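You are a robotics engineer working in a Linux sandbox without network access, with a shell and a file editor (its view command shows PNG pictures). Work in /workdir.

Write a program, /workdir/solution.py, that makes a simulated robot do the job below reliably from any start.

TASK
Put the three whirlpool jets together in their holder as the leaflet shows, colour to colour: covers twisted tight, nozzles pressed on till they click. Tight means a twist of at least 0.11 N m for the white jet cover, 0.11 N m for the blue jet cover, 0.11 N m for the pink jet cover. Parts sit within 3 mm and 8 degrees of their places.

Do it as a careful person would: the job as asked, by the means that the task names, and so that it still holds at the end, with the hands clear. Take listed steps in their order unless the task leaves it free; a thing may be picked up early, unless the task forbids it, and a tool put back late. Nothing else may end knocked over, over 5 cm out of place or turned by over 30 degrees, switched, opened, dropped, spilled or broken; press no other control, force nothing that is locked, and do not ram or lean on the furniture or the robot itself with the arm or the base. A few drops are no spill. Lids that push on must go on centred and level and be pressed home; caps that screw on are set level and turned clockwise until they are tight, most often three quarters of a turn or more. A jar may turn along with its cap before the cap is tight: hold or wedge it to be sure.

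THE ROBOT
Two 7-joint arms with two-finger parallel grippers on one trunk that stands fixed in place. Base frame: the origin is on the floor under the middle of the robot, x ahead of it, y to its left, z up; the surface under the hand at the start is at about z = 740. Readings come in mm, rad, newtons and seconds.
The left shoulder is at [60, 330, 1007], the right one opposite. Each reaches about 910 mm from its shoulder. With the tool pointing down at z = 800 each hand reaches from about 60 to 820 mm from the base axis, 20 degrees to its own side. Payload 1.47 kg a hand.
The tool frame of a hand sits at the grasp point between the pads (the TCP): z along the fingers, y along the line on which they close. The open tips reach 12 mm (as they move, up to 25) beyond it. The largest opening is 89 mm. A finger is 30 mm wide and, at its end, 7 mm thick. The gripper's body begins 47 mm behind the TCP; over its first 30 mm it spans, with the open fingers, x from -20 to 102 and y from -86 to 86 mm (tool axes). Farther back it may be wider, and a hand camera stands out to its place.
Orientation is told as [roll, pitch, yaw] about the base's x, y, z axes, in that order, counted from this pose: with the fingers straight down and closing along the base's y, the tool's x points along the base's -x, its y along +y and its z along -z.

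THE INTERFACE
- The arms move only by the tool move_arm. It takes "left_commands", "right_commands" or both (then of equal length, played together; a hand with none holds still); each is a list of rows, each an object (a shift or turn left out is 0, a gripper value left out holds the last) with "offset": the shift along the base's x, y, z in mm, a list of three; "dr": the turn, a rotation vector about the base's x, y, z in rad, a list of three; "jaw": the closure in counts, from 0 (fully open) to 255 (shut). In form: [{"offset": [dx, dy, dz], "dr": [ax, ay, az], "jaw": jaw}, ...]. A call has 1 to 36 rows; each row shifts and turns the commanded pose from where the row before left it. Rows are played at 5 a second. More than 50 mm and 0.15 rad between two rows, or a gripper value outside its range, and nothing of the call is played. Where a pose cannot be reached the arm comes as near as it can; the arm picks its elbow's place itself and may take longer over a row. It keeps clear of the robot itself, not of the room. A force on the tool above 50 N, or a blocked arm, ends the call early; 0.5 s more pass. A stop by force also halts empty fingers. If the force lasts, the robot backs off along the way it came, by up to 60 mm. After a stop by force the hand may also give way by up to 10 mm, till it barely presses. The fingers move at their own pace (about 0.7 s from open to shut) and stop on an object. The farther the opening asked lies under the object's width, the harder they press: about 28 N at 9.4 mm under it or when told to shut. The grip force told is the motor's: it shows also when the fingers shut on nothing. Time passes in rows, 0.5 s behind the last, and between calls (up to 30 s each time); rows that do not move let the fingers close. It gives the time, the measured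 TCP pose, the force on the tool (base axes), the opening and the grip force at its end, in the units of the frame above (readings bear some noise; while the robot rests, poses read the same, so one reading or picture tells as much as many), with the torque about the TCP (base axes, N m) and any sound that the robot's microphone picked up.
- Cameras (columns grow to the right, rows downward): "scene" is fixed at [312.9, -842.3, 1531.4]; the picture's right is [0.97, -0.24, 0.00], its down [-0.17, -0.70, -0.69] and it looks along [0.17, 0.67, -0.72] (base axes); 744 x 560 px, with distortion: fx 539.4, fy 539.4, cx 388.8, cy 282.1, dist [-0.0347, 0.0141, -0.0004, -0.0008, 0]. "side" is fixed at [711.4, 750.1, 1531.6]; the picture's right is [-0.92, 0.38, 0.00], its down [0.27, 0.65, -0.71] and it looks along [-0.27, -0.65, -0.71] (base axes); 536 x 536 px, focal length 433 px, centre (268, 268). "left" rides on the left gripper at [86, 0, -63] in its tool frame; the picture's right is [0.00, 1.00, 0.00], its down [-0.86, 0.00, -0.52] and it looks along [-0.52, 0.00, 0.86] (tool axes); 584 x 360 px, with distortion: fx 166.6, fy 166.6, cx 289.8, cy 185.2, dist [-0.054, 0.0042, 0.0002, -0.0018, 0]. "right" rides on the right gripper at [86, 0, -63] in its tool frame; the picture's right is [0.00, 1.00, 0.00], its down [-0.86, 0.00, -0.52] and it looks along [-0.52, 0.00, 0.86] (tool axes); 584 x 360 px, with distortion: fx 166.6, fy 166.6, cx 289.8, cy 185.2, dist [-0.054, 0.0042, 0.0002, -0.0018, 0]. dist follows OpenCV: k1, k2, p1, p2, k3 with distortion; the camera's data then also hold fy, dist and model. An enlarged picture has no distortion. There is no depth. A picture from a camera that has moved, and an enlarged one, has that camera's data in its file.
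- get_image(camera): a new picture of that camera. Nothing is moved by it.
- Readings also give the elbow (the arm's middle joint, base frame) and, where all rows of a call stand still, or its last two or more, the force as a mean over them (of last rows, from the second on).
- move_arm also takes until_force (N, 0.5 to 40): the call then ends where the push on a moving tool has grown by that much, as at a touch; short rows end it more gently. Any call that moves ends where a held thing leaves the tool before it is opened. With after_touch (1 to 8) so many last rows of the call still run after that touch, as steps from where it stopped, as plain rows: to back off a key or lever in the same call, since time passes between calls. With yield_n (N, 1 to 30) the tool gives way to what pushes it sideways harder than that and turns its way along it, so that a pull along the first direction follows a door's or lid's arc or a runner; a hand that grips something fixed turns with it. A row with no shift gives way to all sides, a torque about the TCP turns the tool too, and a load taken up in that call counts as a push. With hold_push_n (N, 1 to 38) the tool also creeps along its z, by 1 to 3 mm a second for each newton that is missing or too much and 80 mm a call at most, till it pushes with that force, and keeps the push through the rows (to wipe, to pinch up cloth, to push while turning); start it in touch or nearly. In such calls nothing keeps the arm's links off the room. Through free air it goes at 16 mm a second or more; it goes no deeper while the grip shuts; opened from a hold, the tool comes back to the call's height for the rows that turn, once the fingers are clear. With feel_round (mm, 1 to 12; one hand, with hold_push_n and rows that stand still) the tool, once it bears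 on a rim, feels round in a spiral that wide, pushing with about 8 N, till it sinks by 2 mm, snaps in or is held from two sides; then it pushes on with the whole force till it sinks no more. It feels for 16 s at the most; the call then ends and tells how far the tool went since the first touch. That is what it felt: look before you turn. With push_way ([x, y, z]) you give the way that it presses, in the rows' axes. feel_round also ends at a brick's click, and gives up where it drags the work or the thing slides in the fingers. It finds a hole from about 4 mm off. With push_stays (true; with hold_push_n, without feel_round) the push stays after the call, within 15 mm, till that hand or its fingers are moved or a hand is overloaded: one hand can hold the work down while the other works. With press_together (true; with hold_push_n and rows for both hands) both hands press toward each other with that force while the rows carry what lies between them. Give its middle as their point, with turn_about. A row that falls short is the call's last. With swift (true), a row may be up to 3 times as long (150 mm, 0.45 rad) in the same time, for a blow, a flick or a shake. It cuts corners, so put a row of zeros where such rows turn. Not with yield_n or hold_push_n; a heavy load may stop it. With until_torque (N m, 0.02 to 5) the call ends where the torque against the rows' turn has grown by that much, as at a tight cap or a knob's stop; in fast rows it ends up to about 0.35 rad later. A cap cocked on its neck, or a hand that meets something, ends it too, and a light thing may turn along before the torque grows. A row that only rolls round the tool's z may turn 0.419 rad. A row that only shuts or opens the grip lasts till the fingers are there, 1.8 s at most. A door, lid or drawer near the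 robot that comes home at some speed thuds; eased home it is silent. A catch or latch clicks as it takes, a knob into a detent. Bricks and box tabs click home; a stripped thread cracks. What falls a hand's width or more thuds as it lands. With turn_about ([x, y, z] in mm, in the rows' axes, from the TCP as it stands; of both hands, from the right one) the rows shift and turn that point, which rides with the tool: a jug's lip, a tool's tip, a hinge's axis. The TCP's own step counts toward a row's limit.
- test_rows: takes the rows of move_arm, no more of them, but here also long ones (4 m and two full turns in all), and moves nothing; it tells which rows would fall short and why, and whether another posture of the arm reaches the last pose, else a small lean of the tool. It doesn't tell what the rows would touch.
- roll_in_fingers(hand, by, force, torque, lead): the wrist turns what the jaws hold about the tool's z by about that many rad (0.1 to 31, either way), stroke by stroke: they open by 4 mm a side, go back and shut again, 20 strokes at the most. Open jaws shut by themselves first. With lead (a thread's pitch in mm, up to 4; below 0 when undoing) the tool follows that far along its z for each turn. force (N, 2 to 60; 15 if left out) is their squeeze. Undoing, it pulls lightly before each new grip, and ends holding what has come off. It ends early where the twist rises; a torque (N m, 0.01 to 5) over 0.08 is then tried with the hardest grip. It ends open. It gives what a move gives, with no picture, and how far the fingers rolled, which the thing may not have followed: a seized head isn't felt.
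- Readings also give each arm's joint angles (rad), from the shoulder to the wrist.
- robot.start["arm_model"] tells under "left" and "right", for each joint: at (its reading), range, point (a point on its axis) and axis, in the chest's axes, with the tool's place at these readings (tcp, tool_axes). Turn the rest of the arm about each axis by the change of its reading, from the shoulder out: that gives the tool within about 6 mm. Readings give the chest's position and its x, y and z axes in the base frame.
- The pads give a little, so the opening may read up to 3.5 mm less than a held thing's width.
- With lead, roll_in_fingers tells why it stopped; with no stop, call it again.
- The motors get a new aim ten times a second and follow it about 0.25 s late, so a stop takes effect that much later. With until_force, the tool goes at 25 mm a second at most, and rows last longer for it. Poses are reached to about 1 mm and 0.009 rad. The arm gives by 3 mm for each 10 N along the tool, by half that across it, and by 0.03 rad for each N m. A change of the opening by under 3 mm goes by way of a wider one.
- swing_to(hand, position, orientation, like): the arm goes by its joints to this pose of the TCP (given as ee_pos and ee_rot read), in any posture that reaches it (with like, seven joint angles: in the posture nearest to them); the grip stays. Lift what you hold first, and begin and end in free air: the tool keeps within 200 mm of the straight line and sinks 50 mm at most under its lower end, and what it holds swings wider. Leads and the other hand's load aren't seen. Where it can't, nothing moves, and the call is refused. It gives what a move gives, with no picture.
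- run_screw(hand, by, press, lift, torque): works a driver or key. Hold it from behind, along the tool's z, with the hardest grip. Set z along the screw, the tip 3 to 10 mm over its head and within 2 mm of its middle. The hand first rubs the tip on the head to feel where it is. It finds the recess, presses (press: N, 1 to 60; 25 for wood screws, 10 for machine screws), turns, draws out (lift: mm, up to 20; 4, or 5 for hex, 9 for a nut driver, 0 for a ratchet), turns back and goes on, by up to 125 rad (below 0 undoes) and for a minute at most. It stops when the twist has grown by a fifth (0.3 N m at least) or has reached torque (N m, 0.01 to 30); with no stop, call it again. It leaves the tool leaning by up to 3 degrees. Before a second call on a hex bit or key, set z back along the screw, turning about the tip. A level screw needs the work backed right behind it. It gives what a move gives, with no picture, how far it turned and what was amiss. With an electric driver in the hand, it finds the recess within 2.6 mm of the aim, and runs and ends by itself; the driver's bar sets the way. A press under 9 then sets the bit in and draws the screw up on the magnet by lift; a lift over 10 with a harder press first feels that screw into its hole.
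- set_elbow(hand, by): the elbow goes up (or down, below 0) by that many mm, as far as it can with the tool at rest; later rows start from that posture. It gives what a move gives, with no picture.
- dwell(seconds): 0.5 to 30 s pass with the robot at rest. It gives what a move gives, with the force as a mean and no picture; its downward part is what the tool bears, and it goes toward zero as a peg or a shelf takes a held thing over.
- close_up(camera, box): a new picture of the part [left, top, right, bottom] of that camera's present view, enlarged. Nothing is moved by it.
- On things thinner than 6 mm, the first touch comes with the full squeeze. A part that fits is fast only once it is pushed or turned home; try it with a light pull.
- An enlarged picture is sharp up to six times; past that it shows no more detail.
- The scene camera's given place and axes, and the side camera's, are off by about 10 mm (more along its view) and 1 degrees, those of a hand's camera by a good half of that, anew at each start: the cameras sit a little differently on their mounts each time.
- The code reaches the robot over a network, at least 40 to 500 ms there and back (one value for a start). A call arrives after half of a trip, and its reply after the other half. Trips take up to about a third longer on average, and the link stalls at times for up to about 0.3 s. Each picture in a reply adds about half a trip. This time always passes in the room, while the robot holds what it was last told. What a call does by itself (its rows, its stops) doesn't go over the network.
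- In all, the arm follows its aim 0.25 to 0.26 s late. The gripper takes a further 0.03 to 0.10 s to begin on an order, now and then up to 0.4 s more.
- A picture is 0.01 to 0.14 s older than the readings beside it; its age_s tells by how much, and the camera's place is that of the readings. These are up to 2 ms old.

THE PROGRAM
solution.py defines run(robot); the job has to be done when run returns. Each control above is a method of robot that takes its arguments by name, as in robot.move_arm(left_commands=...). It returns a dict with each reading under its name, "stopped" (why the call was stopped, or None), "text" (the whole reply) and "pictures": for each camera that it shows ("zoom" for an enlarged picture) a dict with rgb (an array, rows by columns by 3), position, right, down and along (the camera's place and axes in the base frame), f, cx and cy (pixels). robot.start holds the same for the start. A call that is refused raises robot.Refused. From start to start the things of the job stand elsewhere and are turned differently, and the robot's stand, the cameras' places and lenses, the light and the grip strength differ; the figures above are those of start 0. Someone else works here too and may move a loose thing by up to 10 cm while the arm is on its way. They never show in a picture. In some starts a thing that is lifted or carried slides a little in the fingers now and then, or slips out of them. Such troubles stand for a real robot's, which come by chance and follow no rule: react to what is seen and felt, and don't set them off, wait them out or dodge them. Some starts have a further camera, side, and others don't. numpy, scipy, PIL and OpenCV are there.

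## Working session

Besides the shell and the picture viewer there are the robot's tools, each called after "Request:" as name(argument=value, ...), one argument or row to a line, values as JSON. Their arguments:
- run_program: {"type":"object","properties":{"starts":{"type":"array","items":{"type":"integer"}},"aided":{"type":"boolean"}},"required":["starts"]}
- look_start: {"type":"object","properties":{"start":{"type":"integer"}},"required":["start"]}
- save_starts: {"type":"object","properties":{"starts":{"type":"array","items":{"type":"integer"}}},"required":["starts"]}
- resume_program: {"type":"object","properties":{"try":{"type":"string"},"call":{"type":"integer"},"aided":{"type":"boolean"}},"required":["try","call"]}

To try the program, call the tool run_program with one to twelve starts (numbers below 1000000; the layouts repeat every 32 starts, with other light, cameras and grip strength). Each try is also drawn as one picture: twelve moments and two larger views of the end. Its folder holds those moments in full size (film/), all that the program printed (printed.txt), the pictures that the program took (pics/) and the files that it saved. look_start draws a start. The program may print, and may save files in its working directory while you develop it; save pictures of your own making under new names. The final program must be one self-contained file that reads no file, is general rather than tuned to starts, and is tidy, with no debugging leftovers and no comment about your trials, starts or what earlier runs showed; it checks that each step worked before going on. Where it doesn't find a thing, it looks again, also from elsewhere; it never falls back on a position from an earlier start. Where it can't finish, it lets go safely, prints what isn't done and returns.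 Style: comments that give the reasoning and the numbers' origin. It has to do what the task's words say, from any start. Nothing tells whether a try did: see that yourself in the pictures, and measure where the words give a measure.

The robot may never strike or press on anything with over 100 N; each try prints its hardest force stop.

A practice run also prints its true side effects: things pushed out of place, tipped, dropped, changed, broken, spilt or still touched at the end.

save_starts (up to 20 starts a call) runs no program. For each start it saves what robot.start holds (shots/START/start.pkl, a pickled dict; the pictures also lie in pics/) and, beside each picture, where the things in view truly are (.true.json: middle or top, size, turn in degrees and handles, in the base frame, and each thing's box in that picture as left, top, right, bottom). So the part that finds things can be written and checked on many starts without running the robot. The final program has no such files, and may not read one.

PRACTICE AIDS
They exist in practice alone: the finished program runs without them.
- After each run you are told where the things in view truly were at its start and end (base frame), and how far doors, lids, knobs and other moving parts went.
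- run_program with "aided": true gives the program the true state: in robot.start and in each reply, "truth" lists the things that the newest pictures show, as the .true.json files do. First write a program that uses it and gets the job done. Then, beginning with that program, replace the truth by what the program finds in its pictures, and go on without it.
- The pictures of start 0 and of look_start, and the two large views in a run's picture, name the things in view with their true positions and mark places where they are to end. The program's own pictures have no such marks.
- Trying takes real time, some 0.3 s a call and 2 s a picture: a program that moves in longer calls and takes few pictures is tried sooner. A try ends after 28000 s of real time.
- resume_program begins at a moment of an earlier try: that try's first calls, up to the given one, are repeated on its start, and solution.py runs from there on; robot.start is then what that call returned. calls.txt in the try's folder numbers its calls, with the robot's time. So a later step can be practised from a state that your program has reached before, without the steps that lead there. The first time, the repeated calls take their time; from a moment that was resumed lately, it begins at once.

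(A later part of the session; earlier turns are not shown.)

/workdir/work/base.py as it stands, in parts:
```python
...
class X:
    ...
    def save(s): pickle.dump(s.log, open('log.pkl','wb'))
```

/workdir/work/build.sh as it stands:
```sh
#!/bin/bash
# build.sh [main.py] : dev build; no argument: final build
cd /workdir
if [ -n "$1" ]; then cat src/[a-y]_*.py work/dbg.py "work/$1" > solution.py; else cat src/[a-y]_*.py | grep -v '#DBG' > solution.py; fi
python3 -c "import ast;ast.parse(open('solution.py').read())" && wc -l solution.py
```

```bash
cd /workdir; cat > work/t60.py <<'EOF'
import sys,glob
from PIL import Image,ImageDraw
runs=sorted(glob.glob('/workdir/runs/%s_start*'%sys.argv[1]))
W,H=400,160; out=Image.new('RGB',(W*3,H*((len(runs)+2)//3)))
for i,r in enumerate(runs):
    ps=sorted(glob.glob(r+'/pics/*zoom*.png'))[-9:]
    for k in range(3):
        im=Image.open(ps[3*k]).convert('RGB'); w,h=im.size
        out.paste(im.crop((w//2-h//2,0,w//2+h//2,h)).resize((132,132)),(W*(i%3)+132*k,H*(i//3)+20))
    ImageDraw.Draw(out).text((W*(i%3)+4,H*(i//3)+4),r.split('/')[-1])
out.save('/workdir/work/a.png')
EOF
python3 work/t60.py 040
```

```text
(no output)
```

View /workdir/work/a.png

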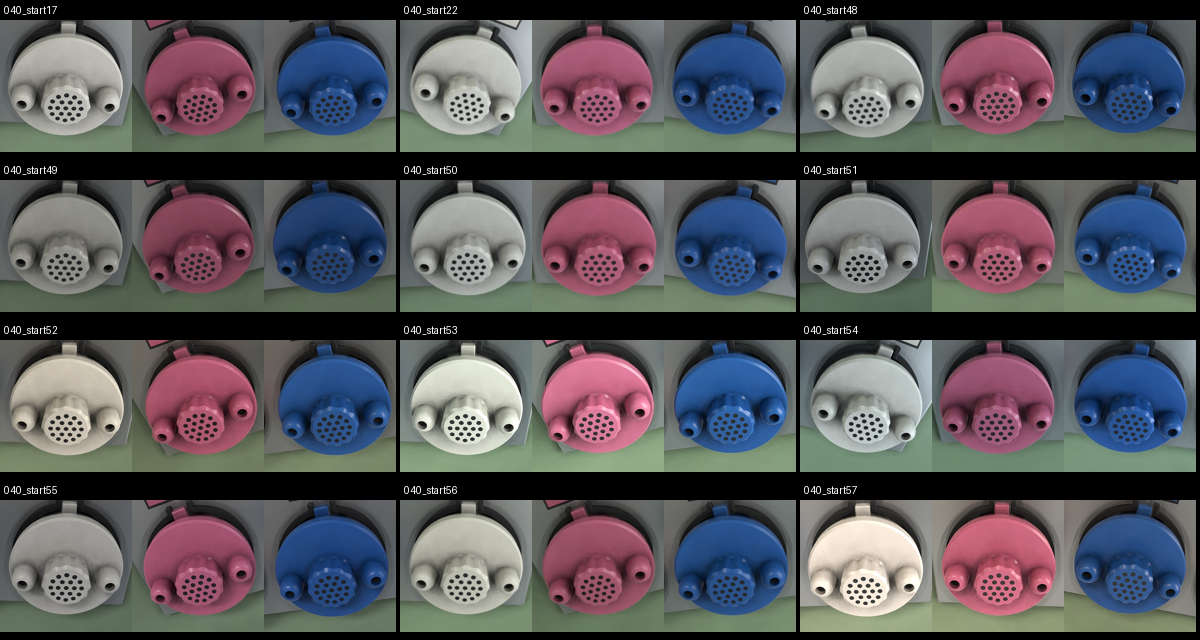

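```bash
cd /workdir; cat src/a_head.py src/c_view.py src/e_calib.py | grep -v '#DBG'
```

```text
"""Assemble three whirlpool jets in their holder, in the order of the leaflet.

Lengths are in mm, angles in rad, forces in N, all in the robot's base frame unless said otherwise.
"""
from dataclasses import dataclass, field
from functools import cached_property, lru_cache
from itertools import product

import cv2
import numpy as np
from scipy import ndimage
from scipy.optimize import least_squares
from scipy.spatial.transform import Rotation

UP = np.array([0.0, 0.0, 1.0])
TABLE = 740.0


# ----------------------------------------------------------------------------------------------
# Geometry
# ----------------------------------------------------------------------------------------------

def turn(vector):
    return Rotation.from_rotvec(vector).as_matrix()


def about_z(angle):
    return turn([0.0, 0.0, angle])


def rotvec(matrix):
    return Rotation.from_matrix(matrix).as_rotvec()


def wrap(angle, period=2 * np.pi):
    return (angle + period / 2) % period - period / 2


def heading(vector):
    return float(np.arctan2(vector[1], vector[0]))


def level(angle, length=1.0):
    """The horizontal vector of that heading."""
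    return length * np.array([np.cos(angle), np.sin(angle), 0.0])


def at_height(point, z):
    return np.array([point[0], point[1], z], float)


def apart(a, b):
    """Horizontal distance."""
    return float(np.hypot(a[0] - b[0], a[1] - b[1]))


def box_corners(x, y, z):
    return np.array([[a, b, c] for a in x for b in y for c in z], float)


def plan_grid(x_range, y_range, z, spacing):
    """Points of a horizontal grid, indexed [x, y]."""
    x, y = np.meshgrid(np.arange(*x_range, spacing), np.arange(*y_range, spacing), indexing='ij')
    return np.dstack([x, y, np.full(x.shape, float(z))])


@dataclass
class Pose:
    """A frame: its origin p and its axes as the columns of R."""
    p: np.ndarray
    R: np.ndarray = field(default_factory=lambda: np.eye(3))

    def __matmul__(self, other):
        return Pose(self.p + self.R @ other.p, self.R @ other.R)

    def inverse(self):
        return Pose(-self.R.T @ self.p, self.R.T)

    def apply(self, points):
        return np.asarray(points, float) @ self.R.T + self.p

    def shifted(self, offset):
        return Pose(self.p + offset, self.R)

    @property
    def yaw(self):
        return heading(self.R[:, 0])

    @property
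    def tilt(self):
        return float(np.arccos(np.clip(self.R[2, 2], -1, 1)))


def angle_between(a, b):
    return float(np.linalg.norm(rotvec(a.R @ b.R.T)))


# ----------------------------------------------------------------------------------------------
# Pictures
# ----------------------------------------------------------------------------------------------

class View:
    """One picture and its camera.

    mount is the error of the camera's given pose: a rotation vector and a shift, in its own axes.
    """

    def __init__(self, picture, mount=np.zeros(6)):
        self.rgb = np.ascontiguousarray(picture['rgb'], dtype=np.uint8)
        axes = np.column_stack([picture['right'], picture['down'], picture['along']])
        self.given = Pose(np.array(picture['position'], float), Rotation.from_matrix(axes).as_matrix())
        self.f = np.array([picture['f'], picture.get('fy', picture['f'])], float)
        # cx and cy count from the picture's corner, array indices from the first pixel's middle.
        self.centre = np.array([picture['cx'], picture['cy']], float) - 0.5
        self.dist = picture.get('dist')
        self.covered = np.zeros(self.rgb.shape[:2], np.uint8)
        self.set_mount(mount)
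        # The square root evens out the grain between dark and bright parts.
        self.tone = cv2.GaussianBlur(np.sqrt(self.rgb.astype(np.float32)), (0, 0), 0.8)
        self.slope_u = cv2.Sobel(self.tone, cv2.CV_32F, 1, 0, scale=0.125)
        self.slope_v = cv2.Sobel(self.tone, cv2.CV_32F, 0, 1, scale=0.125)
        self.grain = max(float(np.median(np.linalg.norm(self.slope_u, axis=2))), 0.02)

    def set_mount(self, mount):
        self.camera = self.given @ Pose(np.array(mount[3:6], float), turn(mount[:3]))

    def project(self, points):
        q = (np.asarray(points, float) - self.camera.p) @ self.camera.R
        u = q[..., :2] / np.maximum(q[..., 2:], 1e-3)
        if self.dist is not None:
            k1, k2, p1, p2, k3 = self.dist
            x, y = np.clip(u[..., :1], -4, 4), np.clip(u[..., 1:], -4, 4)
            r2 = x * x + y * y
            u = u * (1 + r2 * (k1 + r2 * (k2 + r2 * k3))) + np.concatenate(
                [2 * p1 * x * y + p2 * (r2 + 2 * x * x), p1 * (r2 + 2 * y * y) + 2 * p2 * x * y], -1)
        return u * self.f + self.centre

    def on_plane(self, pixel, z):
        """Where the ray through a pixel of an undistorted picture meets the height z."""
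        ray = self.camera.R @ np.append((pixel - self.centre) / self.f, 1.0)
        return self.camera.p + ray * (z - self.camera.p[2]) / ray[2]

    def pixel_size(self, point):
        return float((point - self.camera.p) @ self.camera.R[:, 2] / self.f[0])

    def shows(self, pixels, margin=3):
        rows, cols = self.covered.shape
        u, v = pixels[..., 0], pixels[..., 1]
        inside = (u > margin) & (u < cols - 1 - margin) & (v > margin) & (v < rows - 1 - margin)
        return inside & (self.covered[np.clip(v, 0, rows - 1).astype(int), np.clip(u, 0, cols - 1).astype(int)] == 0)

    def cover(self, corners):
        """Leave out what lies behind the convex body with these corners."""
        outline = cv2.convexHull(np.clip(self.project(corners), -5000, 5000).astype(np.int32))
        cv2.fillConvexPoly(self.covered, outline, 1)

    @staticmethod
    def sample(image, pixels):
        grid = pixels.reshape(len(pixels), -1, 2).astype(np.float32)
        values = cv2.remap(image, grid[..., 0], grid[..., 1], cv2.INTER_LINEAR, borderMode=cv2.BORDER_REPLICATE)
        return values.reshape(pixels.shape[:-1] + image.shape[2:])

    def colours_at(self, points):
        """The colours at these points in space, and which of them the picture shows."""
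        pixels = self.project(points)
        return self.sample(self.rgb, pixels).astype(np.float32), self.shows(pixels, 1)

    def contrast(self, pixels, normals):
        """Strength of an edge across the normals; pixels is [edge point, trial, 2]."""
        slope = (self.sample(self.slope_u, pixels) * normals[:, None, :1]
                 + self.sample(self.slope_v, pixels) * normals[:, None, 1:])
        return np.linalg.norm(slope, axis=-1)

    def outline(self, pose, edges):
        """The edge points that the picture shows, with their pixels and normals."""
        pixels = self.project(pose.apply(edges[:, :3]))
        along = self.project(pose.apply(edges[:, :3] + 0.05 * edges[:, 3:])) - pixels
        along /= np.maximum(np.linalg.norm(along, axis=1), 1e-9)[:, None]
        keep = self.shows(pixels)
        return edges[keep, :3], pixels[keep], along[keep, ::-1] * [1, -1]

    def support(self, pose, edges):
        """Mean edge strength along an outline, from 0 to 1; strong edges don't outvote weak ones."""
        _, pixels, normals = self.outline(pose, edges)
        if len(pixels) == 0:
            return 0.0
        strength = self.contrast(pixels[:, None], normals)
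        return float(np.mean(strength / (strength + 6 * self.grain)))

    def best_shift(self, pose, edges, reach):
        """The shift in pixels, by up to reach mm, that lays an outline best on the picture's edges."""
        _, pixels, normals = self.outline(pose, edges)
        if len(pixels) < 8:
            return np.zeros(2)
        pixels, normals = pixels[::1 + len(pixels) // 200], normals[::1 + len(pixels) // 200]
        steps = 1.5 * np.arange(1, min(reach / self.pixel_size(pose.p) / 1.5, 60) + 1)
        steps = np.concatenate([-steps[::-1], [0.0], steps])
        shifts = np.stack(np.meshgrid(steps, steps), -1).reshape(-1, 2)
        strength = self.contrast(pixels[:, None] + shifts, normals)
        return shifts[np.argmax(np.mean(strength / (strength + 6 * self.grain), axis=0))]

    def match(self, pose, edges, reach, shift=np.zeros(2)):
        """Pair each edge point with the clearest edge within reach pixels across it.

        Gives the points, the pixels found, the normals, and how many points were in view.
        """
        points, pixels, normals = self.outline(pose, edges)
        if len(points) == 0:
            return points, pixels, normals, 0
        pixels = pixels + shift
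        steps = np.arange(-reach, reach + 0.1, 0.5)
        strength = self.contrast(pixels[:, None] + steps[None, :, None] * normals[:, None], normals)
        peak = (strength[:, 1:-1] >= strength[:, :-2]) & (strength[:, 1:-1] > strength[:, 2:])
        merit = strength[:, 1:-1] * peak * np.exp(-0.5 * (steps[1:-1] / reach) ** 2)
        row, k = np.arange(len(points)), np.argmax(merit, axis=1) + 1
        before, top, after = strength[row, k - 1], strength[row, k], strength[row, k + 1]
        good = peak[row, k - 1] & (top > 3 * self.grain)
        offset = steps[k] + 0.25 * (before - after) / np.minimum(before - 2 * top + after, -1e-6)
        return points[good], (pixels + offset[:, None] * normals)[good], normals[good], len(points)

    def misfit(self, pose, matches):
        """Distance in pixels of each matched edge point from its edge."""
        points, pixels, normals, _ = matches
        return np.sum((self.project(pose.apply(points)) - pixels) * normals, axis=1)


def refine(views, pose, edges_from, freedom, reaches=(4.0, 2.5, 2.0)):
    """Fit a pose to the edges in one or more pictures. Gives the pose and the share of its outline that fits.

    edges_from(eye) gives the model's edge points as seen from eye, both in the model's frame.
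    freedom holds rows of [shift, turn], each one standard deviation of what may be off.
    """
    freedom = np.array(freedom, float)

    def moved(x):
        step = x @ freedom
        return Pose(pose.p + step[:3], turn(step[3:]) @ pose.R)

    def misfits(x):
        trial = moved(x)
        return [view.misfit(trial, pairs) for view, pairs in zip(views, matches)]

    x = np.zeros(len(freedom))
    for reach in reaches:
        now = moved(x)
        matches = [view.match(now, edges_from(now.inverse().apply(view.camera.p)), reach) for view in views]
        if sum(len(pairs[0]) for pairs in matches) < 12:
            return now, 0.0
        x = least_squares(lambda v: np.concatenate(misfits(v) + [0.5 * v]), x,
                          loss='cauchy', f_scale=0.25 * reach, max_nfev=12).x
    close = sum(np.sum(np.abs(errors) < max(1.0, 0.3 / view.pixel_size(pose.p)))
                for view, errors in zip(views, misfits(x)))
    return moved(x), float(close / sum(pairs[3] for pairs in matches))


def slide_onto_edges(view, pose, edges_from, reach, z):
    """Shift a pose horizontally to where its outline, of mean height z, fits best."""
    shift = view.best_shift(pose, edges_from(pose.inverse().apply(view.camera.p)), reach)
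    middle = pose.p + z * UP
    return pose.shifted(view.on_plane(view.project(middle) + shift, middle[2]) - middle)


SLIDE = [[5, 0, 0, 0, 0, 0], [0, 5, 0, 0, 0, 0]]
SPIN = [[0, 0, 0, 0, 0, 0.1]]
RISE = [[0, 0, 3, 0, 0, 0]]
ROCK = [[0, 0, 0, 0.1, 0, 0], [0, 0, 0, 0, 0.1, 0]]


def find_holder(view):
    """Search the whole table for three dark rings in a row. Gives the pose and the correlation."""
    spacing = 3.0
    grid = plan_grid((100, 1100), (-750, 750), TABLE + 12, spacing)
    colours, seen = view.colours_at(grid)
    grey = np.log(colours.max(axis=2) + 10)
    dark = np.clip(cv2.blur(grey, (11, 11)) - grey, -0.5, 0.5) * seen
    local = plan_grid((-201, 202), (-201, 202), 0, spacing)
    best = (-1.0, None)
    for yaw in np.radians(np.arange(-90, 90, 3.0)):
        q = local @ about_z(yaw)
        radius = np.hypot(q[..., 0], q[..., 1] - np.clip(np.round(q[..., 1] / RING_PITCH), -1, 1) * RING_PITCH)
        pattern = cv2.GaussianBlur((np.abs(radius - 48) < 4.5).astype(np.float32), (0, 0), 1.0)
        pattern -= cv2.blur(pattern, (11, 11))
        score = cv2.matchTemplate(dark.astype(np.float32), pattern, cv2.TM_CCORR) / np.sum(pattern ** 2)
        i, j = np.unravel_index(np.argmax(score), score.shape)
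        if score[i, j] > best[0]:
            middle = grid[i + len(local) // 2, j + len(local) // 2]
            best = (float(score[i, j]), Pose(at_height(middle, TABLE), about_z(yaw)))
    score, pose = best
    # The rings look the same from both ends; the coloured labels lie on the side of the slots.
    poses = [pose, Pose(pose.p, pose.R @ about_z(np.pi))]
    return max(poses, key=lambda p: np.ptp(np.diff(np.log(label_colours(view, p) + 5)), axis=0).sum()), score


def label_colours(view, holder):
    spots = plan_grid((-3, 3.1), (-15, 15.1), LABEL_TOP, 3.0).reshape(-1, 3)
    return np.array([np.median(view.colours_at(holder.apply(spots + [LABEL_X, y, 0]))[0], axis=0)
                     for y in (-RING_PITCH, 0.0, RING_PITCH)])


# ----------------------------------------------------------------------------------------------
# The hand cameras sit several mm and half a degree off their given places, which is more than
# the parts' play. The holder, seen from several sides, tells by how much.
# ----------------------------------------------------------------------------------------------

def holder_in_view(view, holder):
    """Fit the holder to one picture, from several guesses at its distance and yaw. Gives pose and share."""
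    fits = []
    for yaw, nearer in product((0.0, 0.04, -0.04), (0.0, 9.0, -9.0)):
        guess = Pose(holder.p - nearer * view.camera.R[:, 2], about_z(yaw) @ holder.R)
        seen = slide_onto_edges(view, guess, holder_edges, 25.0, PLATE_TOP)
        seen, _ = refine([view], seen, holder_edges, SLIDE + SPIN + [[0, 0, 10, 0, 0, 0]], (8.0, 5.0, 3.0))
        fits.append(refine([view], seen, holder_edges, SLIDE + SPIN + RISE + ROCK))
        if fits[-1][1] > 0.85:
            break
    return max(fits, key=lambda fit: fit[1])


def holder_matches(view, holder):
    return view.match(holder, holder_edges(holder.inverse().apply(view.camera.p)), 2.0)


def adjust(mount, holder, views, matches):
    """Find the mount and the holder's pose that fit all views at once."""
    def placed(x):
        return Pose(x[6:9], about_z(x[9]))

    def misfit(x):
        errors = []
        for view, pairs in zip(views, matches):
            view.set_mount(x[:6])
            errors.append(view.misfit(placed(x), pairs))
        errors = np.concatenate(errors)
        # Errors beyond half a pixel count less. What the task says of the mount, and of the table's
        # height, keeps the fits sane while there are few views.
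        return np.concatenate([errors / (1 + (2 * errors) ** 2) ** 0.25, x[:3] / 0.01, x[3:6] / 5.0, [x[8] - TABLE]])

    x = least_squares(misfit, np.concatenate([mount, holder.p, [holder.yaw]]), x_scale='jac', max_nfev=40).x
    misfit(x)
    return x[:6], placed(x)


def calibration_views(arm, holder, offset):
    """Pictures of the two rings on the arm's own side.

    Turning the hand tells the camera's sideways error, leaning it the error in height, a change of
    distance its error in direction, and a step aside its roll. Rows: winding, lean, height, set-back, step.
    """
    target = holder.apply([-20.0, 0.0, 0.0]) + [0.0, arm.side * (RING_PITCH / 2 + offset), 0.0]
    bearing = arm.bearing(target)
    for wound, lean, height, back, aside in ((0.45, 0.0, 220, 0, 0), (0.45, 0.0, 130, 0, 90), (0.45, 0.0, 130, 0, -90),
                                             (0.45, 0.0, 110, 10, 0), (1.7, 0.0, 110, 10, 0), (3.1, 0.0, 110, 10, 0),
                                             (3.1, -0.5, 120, 40, 0)):
        arm.go(Pose(target - level(bearing, back) + [0.0, arm.side * aside, height + offset],
                    tool_axes(bearing + arm.side * wound, lean)), gap=FULL_GAP)
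        yield arm.zoom(target, 95.0)


def calibrate(holder, pictures):
    """Gives the camera's mount and the holder's pose, or raises Trouble if the pictures disagree."""
    mount, views, matches = np.zeros(6), [], []
    for view in pictures:
        view.set_mount(mount)
        seen, share = holder_in_view(view, holder)
        if share > 0.7:
            views.append(view)
            matches.append(holder_matches(view, seen))
            mount, holder = adjust(mount, holder, views, matches)
    if len(views) >= 6:
        matches = [holder_matches(view, holder) for view in views]
        mount, holder = adjust(mount, holder, views, matches)
        shares = [np.sum(np.abs(view.misfit(holder, pairs)) < 1.0) / pairs[3] for view, pairs in zip(views, matches)]
        if min(shares) > 0.6 and np.abs(mount[:3]).max() < 0.05 and np.abs(mount[3:]).max() < 20:
            return mount, holder
    raise Trouble('the pictures of the holder do not agree')
```

```bash
cd /workdir; cat src/f_table.py src/g_parts.py src/g_parts_fallen.py | grep -v '#DBG'
```

```text
# ----------------------------------------------------------------------------------------------
# Finding the parts: whatever hides the table's own colour is a thing, and an enlarged picture of
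# it tells which
# ----------------------------------------------------------------------------------------------

CELL = 2.0
MAP = plan_grid((100, 1150), (-800, 800), TABLE + 5, CELL)


def hue(colours):
    """Red and blue against green, as logarithms: the same in light and in shade."""
    tone = np.log(np.asarray(colours, float) + 8)
    return tone[..., ::2] - tone[..., 1:2]


def holder_distance(holder, points):
    """Horizontal distance from the holder's plate; below zero over it."""
    q = holder.inverse().apply(points)
    dx = np.abs(q[..., 0] - np.mean(PLATE_X)) - np.ptp(PLATE_X) / 2
    dy = np.abs(q[..., 1]) - PLATE_Y
    return np.hypot(np.maximum(dx, 0), np.maximum(dy, 0)) + np.minimum(np.maximum(dx, dy), 0)


def table_hue(view, holder):
    """The table's colour in this camera, taken from a band round the holder."""
    colours, seen = view.colours_at(MAP)
    return np.median(hue(colours[seen & (np.abs(holder_distance(holder, MAP) - 60) < 45)]), axis=0)


def bare_table(view, colour):
    """Where on the map a picture shows bare table, and where it shows anything."""
    colours, seen = view.colours_at(MAP)
    # Beyond 65 degrees from the vertical a part's picture is smeared over too much table.
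    eye = view.camera.p
    seen &= np.hypot(MAP[..., 0] - eye[0], MAP[..., 1] - eye[1]) < 2.1 * (eye[2] - TABLE)
    # As a share of the table's own saturation, its sheen reads 0.65, the bush 0.45 and white 0.15.
    hues = cv2.GaussianBlur(hue(colours).astype(np.float32), (0, 0), 0.8)
    share = hues @ colour / (colour @ colour)
    like = seen & (np.linalg.norm(hues - share[..., None] * colour, axis=2) < 0.12) & (np.abs(share - 1.1) < 0.6)
    # The sheen changes slowly from place to place, so each cell is compared with its surroundings too.
    around = cv2.blur(share * like, (25, 25)) / np.maximum(cv2.blur(like.astype(float), (25, 25)), 1e-3)
    return ndimage.binary_opening(like & (share > 0.75 * around), np.ones((2, 2))), seen


def islands(bare, known, least):
    """Middles and radii of the patches that hide the table, from the largest down to that least radius."""
    things = ndimage.binary_closing(known & ~bare, np.ones((3, 3)))
    depth = cv2.distanceTransform(things.astype(np.uint8), cv2.DIST_L2, 5) * CELL
    peaks = np.argwhere((depth == ndimage.maximum_filter(depth, 7)) & (depth > least) & (depth < 64.0))
    found = []
    for i, j in sorted(peaks, key=lambda peak: -depth[peak[0], peak[1]]):
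        middle, radius = MAP[i, j], float(depth[i, j])
        if any(apart(middle, other) < 1.25 * size + 8 for other, size in found):
            continue
        cells = np.round(arc(1.2 * radius + 12, 0)[:, :2] / CELL + [i, j]).astype(int)
        cells = tuple(np.clip(cells, 0, np.array(bare.shape) - 1).T)
        # A part has table round it, where that can be seen; the corner of a big thing hasn't.
        if bare[cells].mean() > max(0.3, 0.55 * known[cells].mean()):
            found.append((middle, radius))
    return found


# Shares of an outline that lie on edges. Seen well, a part gives 0.7 or more in its true pose; the
# model of another part gives under 0.55, and the best of all poses on other things under 0.66.
FITS, FITS_WELL = 0.58, 0.66
# Seen from near, a lug or stud has a support of over 0.7; other edges in its place give under 0.6.
MARKS_SHOW = 0.65


def marks_support(view, shape, pose):
    """The support of a part's lug or studs, or None where too little of them is in view."""
    marks = shape.marks(pose.inverse().apply(view.camera.p))
    return view.support(pose, marks) if len(marks) and len(view.outline(pose, marks)[0]) >= 16 else None


def find_yaw(view, shape, pose):
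    """Turn a part's pose about its axis till its lug or studs lie on edges. Gives None if they don't show."""
    trials = [Pose(pose.p, pose.R @ about_z(angle)) for angle in np.arange(0.0, shape.period, 0.025)]
    supports = [marks_support(view, shape, trial) or 0.0 for trial in trials]
    return trials[np.argmax(supports)] if max(supports) > MARKS_SHOW else None


def locate(view, shape, guess, reach):
    """Fit a part of known height and tilt within reach of a guess. Gives the pose and the share that fits."""
    pose = slide_onto_edges(view, guess, shape.round_edges, reach, shape.height / 2)
    pose, share = refine([view], pose, shape.round_edges, SLIDE)
    if shape.marks and share > 0.5:
        turned = find_yaw(view, shape, pose)
        if turned:
            pose, _ = refine([view], turned, shape.edges, SLIDE + [[0, 0, 0, *(0.1 * pose.R[:, 2])]])
        elif marks_support(view, shape, pose) is not None:
            # They aren't where they were thought to be, nor anywhere else in view: so they are on the far side.
            pose = Pose(pose.p, pose.R @ about_z(heading(pose.p - view.camera.p) - pose.yaw))
    return pose, share


def locate_held(view, tool, shape, guess):
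    """Fit a part in the fingers. Gives the pose and the share that fits.

    The pads keep it in the middle, but it can slide down or along them, turn, and rock between them.
    """
    x, y, z = tool.R.T
    none = np.zeros(3)
    flat = [[*(3 * x), *none], [*y, *none]] + ([[*none, *(0.1 * guess.R[:, 2])]] if shape.marks else [])

    def fit(pose, freedom, reaches):
        if shape is HOUSING:
            pose = find_yaw(view, shape, pose) or pose
        return refine([view], pose, shape.edges, freedom, reaches)

    pose, share = fit(slide_onto_edges(view, guess, shape.round_edges, 3.0, shape.height / 2), flat, (8.0, 4.0, 2.0))
    # One picture tells a part's distance only to 1 mm, so its height is kept unless it has clearly changed.
    if share > 0.85 and np.linalg.norm(pose.p - guess.p) < 2.0:
        return pose, share
    pads, trials = tool.p + 20 * z, []
    for drop, rock in product(np.arange(0.0, 15.1, 2.5), (0.0, 0.1, -0.1, 0.22, -0.22, 0.35, -0.35, 0.5, -0.5)):
        trial = Pose(pads, turn(rock * y)) @ guess.shifted(drop * z - pads)
        trial = slide_onto_edges(view, trial, shape.round_edges, 3.0, shape.height / 2)
        trials.append((view.support(trial, shape.edges(trial.inverse().apply(view.camera.p))), trial))
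    fits = [fit(trial, flat + [[*(3 * z), *none], [*none, *(0.1 * y)]], (5.0, 3.0, 2.0))
            for _, trial in sorted(trials, key=lambda trial: -trial[0])[:6]]
    free, free_share = max(fits, key=lambda found: found[1])
    return (free, free_share) if free_share > share + 0.05 else (pose, share)


def ring_of(views, part, labels):
    """The ring whose label is nearest to the part's colour; None for a plain part."""
    if part.shape in PLAIN:
        return None
    # A small part fills the same place whichever way it lies, and is seen from above.
    skin = (Pose(part.foot) if part.shape in SMALL else part.pose).apply(arc(*part.shape.skin)[:, :3])
    colours, seen = map(np.concatenate, zip(*(view.colours_at(skin) for view in views)))
    colour = np.median(hue(colours[seen] if seen.any() else colours), axis=0)
    return int(np.argmin(np.linalg.norm(labels - colour, axis=1)))


def identify(view, middle, radius, table, labels):
    """Which part, if any, is the patch of that middle and radius on the map?"""
    fits = []
    for shape in SHAPES:
        # A patch is wider than its part by what the part hides, or narrower where it is cut off.
        if 0.55 * radius < shape.radius < 1.7 * radius + 2:
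            guess = Pose(at_height(view.on_plane(view.project(middle), table + shape.profile[-1][1] / 2), table))
            pose, share = locate(view, shape, guess, 0.4 * shape.radius + 6)
            fits.append((share, shape, pose))
    share, shape, pose = max(fits, key=lambda fit: fit[0], default=(0.0, None, None))
    if share < FITS:
        return None
    sure = share > FITS_WELL and view.shows(view.project(pose.apply(shape.hull()))).mean() > 0.85
    return Part(shape, pose, ring_of([view], Part(shape, pose), labels), bool(sure))


def cell(points):
    """Map indices of points."""
    index = np.round((np.asarray(points)[..., :2] - MAP[0, 0, :2]) / CELL).astype(int)
    return tuple(np.clip(index[..., k], 0, MAP.shape[k] - 1) for k in (0, 1))


def cells_within(points):
    """The cells within the convex outline of these points."""
    inside = np.zeros(MAP.shape[:2], np.uint8)
    cv2.fillConvexPoly(inside, cv2.convexHull(np.column_stack(cell(points)[::-1]).astype(np.int32)), 1)
    return inside.view(bool)


def disc(radius):
    size = 2 * int(round(radius / CELL)) + 1
    return cv2.getStructuringElement(cv2.MORPH_ELLIPSE, (size, size))


def heap(heights, points):
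    """Raise each cell to the highest point over it."""
    np.maximum.at(heights, cell(points), points[:, 2].astype(heights.dtype))


class Table:
    """What is known of the table: where it is bare, what stands on it and which parts lie on it."""

    def __init__(self):
        self.bare = np.zeros(MAP.shape[:2], bool)
        self.ground = np.full(MAP.shape[:2], TABLE, np.float32)
        self.loose, self.placed = [], []
        # Middles and radii of the patches that are no upright part.
        self.strange = []
        # Fallen parts that fit only poorly, each with its share; a last resort.
        self.doubtful = []
        # Poses of the tool in which a step has failed, and fallen parts that weren't there to be gripped.
        self.failed, self.phantoms = [], []

    def scan(self, arm):
        """Take stock of what the arm's camera sees from where it is."""
        view = arm.look()
        if arm.table_hue is None:
            arm.table_hue, arm.label_hues = table_hue(view, arm.holder), hue(label_colours(view, arm.holder))
        bare, seen = bare_table(view, arm.table_hue)
        self.bare |= bare
        self.loose = [part for part in self.loose if part.fallen or not bare[cell(part.middle)]]
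        self.strange = [patch for patch in self.strange if not bare[cell(patch[0])]]
        seen &= holder_distance(arm.holder, MAP) > 4
        eye = view.camera.p
        # Beyond 55 degrees from the vertical, too little of a part's top shows to tell what it is.
        steep = np.hypot(MAP[..., 0] - eye[0], MAP[..., 1] - eye[1]) < 1.4 * (eye[2] - TABLE)
        for middle, radius in islands(bare, seen, 5.0):
            if steep[cell(middle)] and not self.hidden_from(eye)[cell(middle)]:
                self.note_strange(middle, radius)
                part = identify(arm.zoom(middle + 5 * UP, 1.4 * radius + 14), middle, radius,
                                arm.holder.p[2], arm.label_hues)
                if part:
                    self.add(part)
        # A small part that has rolled against something is only a bump on that thing's patch, and
        # a bush on its edge is only 8 wide.
        bulk = cv2.morphologyEx((seen & ~bare).astype(np.uint8), cv2.MORPH_OPEN, disc(24.0)).view(bool)
        for middle, radius in islands(bare, seen & ~bulk & ~self.hidden_from(eye), 2.5):
            if steep[cell(middle)]:
                self.note_strange(middle, radius)

    def hidden_from(self, eye):
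        """The cells of the map that the well-known parts hide from there."""
        hidden = np.zeros(MAP.shape[:2], bool)
        for part in self.loose + self.placed:
            if part.sure:
                rays = part.pose.apply(part.shape.surface[::5]) - eye
                hidden |= cells_within(eye + rays * (MAP[0, 0, 2] - eye[2]) / rays[:, 2:])
        return hidden

    def note_strange(self, middle, radius):
        self.strange = [patch for patch in self.strange if apart(patch[0], middle) > 15] + [(middle, radius)]

    def strange_patches(self):
        """Those that have table all round or under them; the others are bits of the floor beside it."""
        # Specks of the table's colour on other things are dropped first.
        table = cv2.morphologyEx(self.bare.astype(np.uint8), cv2.MORPH_OPEN, disc(8.0))
        table = cv2.erode(cv2.morphologyEx(table, cv2.MORPH_CLOSE, disc(56.0)), disc(4.0))
        return [(middle, radius) for middle, radius in self.strange if table[cell(middle)]]

    def add(self, part):
        self.loose = [other for other in self.loose if np.linalg.norm(other.middle - part.middle) > 12]
        if part.sure:
            self.loose = [other for other in self.loose
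                          if other.sure or apart(other.middle, part.middle) > part.shape.radius]
            self.strange = [patch for patch in self.strange if apart(patch[0], part.middle) > part.shape.radius + 4]
        self.loose.append(part)
        self.bare |= cells_within(part.pose.apply(part.shape.hull(12.0)))

    def forget(self, part):
        self.loose = [other for other in self.loose if other is not part]

    def map_ground(self, holder):
        """Heights of the holder and of the big things that hide the table behind it.

        Single pictures don't tell their height. The leaflet leans back by 35 degrees, so it rises by
        1.43 for each mm behind its foot. What is narrower may be the box, so it is taken as 90 high at least.
        """
        things = ndimage.binary_opening(~self.bare & (holder_distance(holder, MAP) > 20), np.ones((11, 11)))
        numbers, _ = ndimage.label(things)
        things &= np.bincount(numbers.ravel())[numbers] * CELL ** 2 > 3500
        rows = np.arange(len(things))[:, None]
        behind = CELL * (rows - np.maximum.accumulate(np.where(things, 0, rows), axis=0))
        # What has no table in front of it is the floor beside the table.
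        things &= np.maximum.accumulate(self.bare, axis=0)
        leaflet = ndimage.binary_opening(things & (behind < 32), np.ones((1, int(320 / CELL))))
        leaflet = ndimage.binary_dilation(leaflet, np.ones((51, 1)))
        heights = np.clip(1.43 * (behind - CELL), np.where(leaflet, 0, 90), 300)
        self.ground = (TABLE + things * heights).astype(np.float32)
        self.ground[cells_within(holder.apply(box_corners(PLATE_X, (-PLATE_Y, PLATE_Y), (0,))))] = TABLE + PLATE_TOP
        ring = lathe(((RING_INNER + 0.5, RING_TOP), (RING_OUTER - 0.5, RING_TOP)), 1.3)
        for y in (-RING_PITCH, 0.0, RING_PITCH):
            heap(self.ground, holder.apply(ring + [0.0, y, 0.0]))

    def heights(self, margin, without=()):
        """The top of whatever stands within margin of each cell.

        The table counts as 2 lower than it is: a touch finds it in time. Things count as higher, by
        a third of the margin.
        """
        heights = self.ground.copy()
        for part in self.loose + self.placed:
            if part not in without:
                heap(heights, part.pose.apply(part.shape.surface))
        heights = cv2.dilate(heights, disc(margin))
        return np.where(heights > TABLE + 2, heights + margin / 3, TABLE - 2)


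# ----------------------------------------------------------------------------------------------
# Finding a part that has fallen. It may lie in any way, also on the holder or on other parts,
# where its colour doesn't set it off. So all poses in which it could rest are tried against the
# edges in pictures from several sides.
# ----------------------------------------------------------------------------------------------

WAYS = 8


def attitudes(shape):
    """The ways in which a part can lie, so close together that its rim differs by 6 from one to the next."""
    step = min(6.0 / shape.radius, 0.45)
    for tilt in np.linspace(0.0, shape.topples, int(np.ceil(shape.topples / step)) + 1):
        for way in np.linspace(0.0, 2 * np.pi, max(1, round(2 * np.pi * np.sin(tilt) / step)), endpoint=False):
            yield turn(level(way, tilt))


def resting(heights, shape, attitude, spots):
    """The origins of a part that is lowered in this attitude over each spot till it bears."""
    origins = spots * [1, 1, 0] - attitude[:, 2] * [1, 1, 0] * shape.height / 2
    points = shape.bearing_points @ attitude.T
    origins[:, 2] = np.max(heights[cell(origins[:, None] + points)] - points[:, 2], axis=1)
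    return origins


def edge_maps(view, slack):
    """For each of eight directions, the support of the best edge within slack pixels of each pixel."""
    size = 2 * int(round(slack)) + 1
    maps = []
    for way in np.arange(WAYS) * np.pi / WAYS:
        strength = np.linalg.norm(view.slope_u * np.cos(way) + view.slope_v * np.sin(way), axis=2)
        across = np.linalg.norm(view.slope_v * np.cos(way) - view.slope_u * np.sin(way), axis=2)
        strength = np.maximum(strength - across, 0) * (view.covered == 0)
        maps.append(cv2.dilate(strength / (strength + 6 * view.grain), np.ones((size, size))))
    return np.array(maps, np.float32)


def outline_support(view, maps, shape, attitude, origins):
    """How well the part's outline lies on edges, for each of these origins, which lie close together."""
    pose = Pose(np.median(origins, axis=0), attitude)
    edges = shape.round_edges(pose.inverse().apply(view.camera.p))[::3]
    along = view.project(pose.apply(edges[:, :3] + 0.05 * edges[:, 3:])) - view.project(pose.apply(edges[:, :3]))
    ways = np.round(np.arctan2(along[:, 0], -along[:, 1]) / np.pi * WAYS).astype(int) % WAYS
    pixels = np.round(view.project(origins[:, None] + edges[:, :3] @ attitude.T))
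    columns, rows = (np.clip(pixels[..., k], 0, maps.shape[2 - k] - 1).astype(int) for k in (0, 1))
    return np.mean(maps[ways, rows, columns] * view.shows(pixels), axis=1)


def fit_fallen(views, shape, guess, heights, known):
    """Fit a part from a guess. Gives the pose and the share that fits, which is zero where it can't lie so."""
    tipping = [[0, 0, 0, *(0.2 * guess.R[:, k])] for k in (0, 1)]
    pose, share = refine(views, guess, shape.round_edges, SLIDE + RISE + tipping, (8.0, 5.0, 3.0, 2.0, 2.0))
    # What sinks into the things that are known, or floats over them, is one of those or an illusion.
    middle = Part(shape, pose).middle
    lift = pose.p[2] - resting(heights, shape, pose.R, middle[None])[0, 2]
    is_known = any(part.shape is shape and np.linalg.norm(part.middle - middle) < 6 for part in known)
    return pose, share if -4.5 < lift < 8.0 and not is_known else 0.0


def find_fallen(views, shape, centre, reach, table):
    """The pose of a part within reach of the centre, and the share of its outline that fits."""
    heights, known = np.maximum(table.heights(0.0, table.loose), TABLE), list(table.phantoms)
    # What was seen only poorly may be a piece of the very part that is sought. The other loose parts
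    # count without their outer 3: their places may be that far off, and what touches one doesn't lie on it.
    for part in table.loose:
        if part.sure:
            points = part.shape.surface
            heap(heights, part.pose.apply(points[np.hypot(points[:, 0], points[:, 1]) < part.shape.radius - 3.0]))
            known.append(part)
    step = CELL if shape.radius < 20 else 1.5 * CELL
    maps = [edge_maps(view, 0.6 * step / view.pixel_size(centre)) for view in views]
    guesses = []
    # The outline depends on where the part is seen from, so the area is searched in squares of 50.
    borders = np.linspace(-reach, reach, int(np.ceil(reach / 25.0)) + 1)
    for x, y, attitude in product(zip(borders, borders[1:]), zip(borders, borders[1:]), attitudes(shape)):
        origins = resting(heights, shape, attitude, centre + plan_grid(x, y, 0.0, step).reshape(-1, 3))
        support = sum(outline_support(view, layers, shape, attitude, origins) for view, layers in zip(views, maps))
        guesses.append((support.max(), Pose(origins[np.argmax(support)], attitude)))
    fits, tried = [], []
    for _, guess in sorted(guesses, key=lambda guess: -guess[0]):
        middle = Part(shape, guess).middle
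        if sum(apart(middle, other) < shape.radius for other in tried) < 4 and len(tried) < 24:
            tried.append(middle)
            fits.append(fit_fallen(views, shape, guess, heights, known))
    # An outline can catch on a wrong edge of the right part, so the best fit is tried again, tipped each way.
    best = Part(shape, max(fits, key=lambda fit: fit[1])[0])
    for way in np.arange(6) * np.pi / 3:
        attitude = best.pose.R @ turn(level(way, 3.0 / shape.radius))
        guess = Pose(best.middle - attitude[:, 2] * shape.height / 2, attitude)
        fits.append(fit_fallen(views, shape, guess, heights, known))
    return max(fits, key=lambda fit: fit[1])
```

```bash
cd /workdir; bash work/build.sh; python3 work/lint.py; awk 'length>120' solution.py; grep -n -i "dbg\|truth\|open(\|start [0-9]\|pickle" solution.py; cp solution.py work/final_041.py
```

```text
2271 solution.py
unused def run
```

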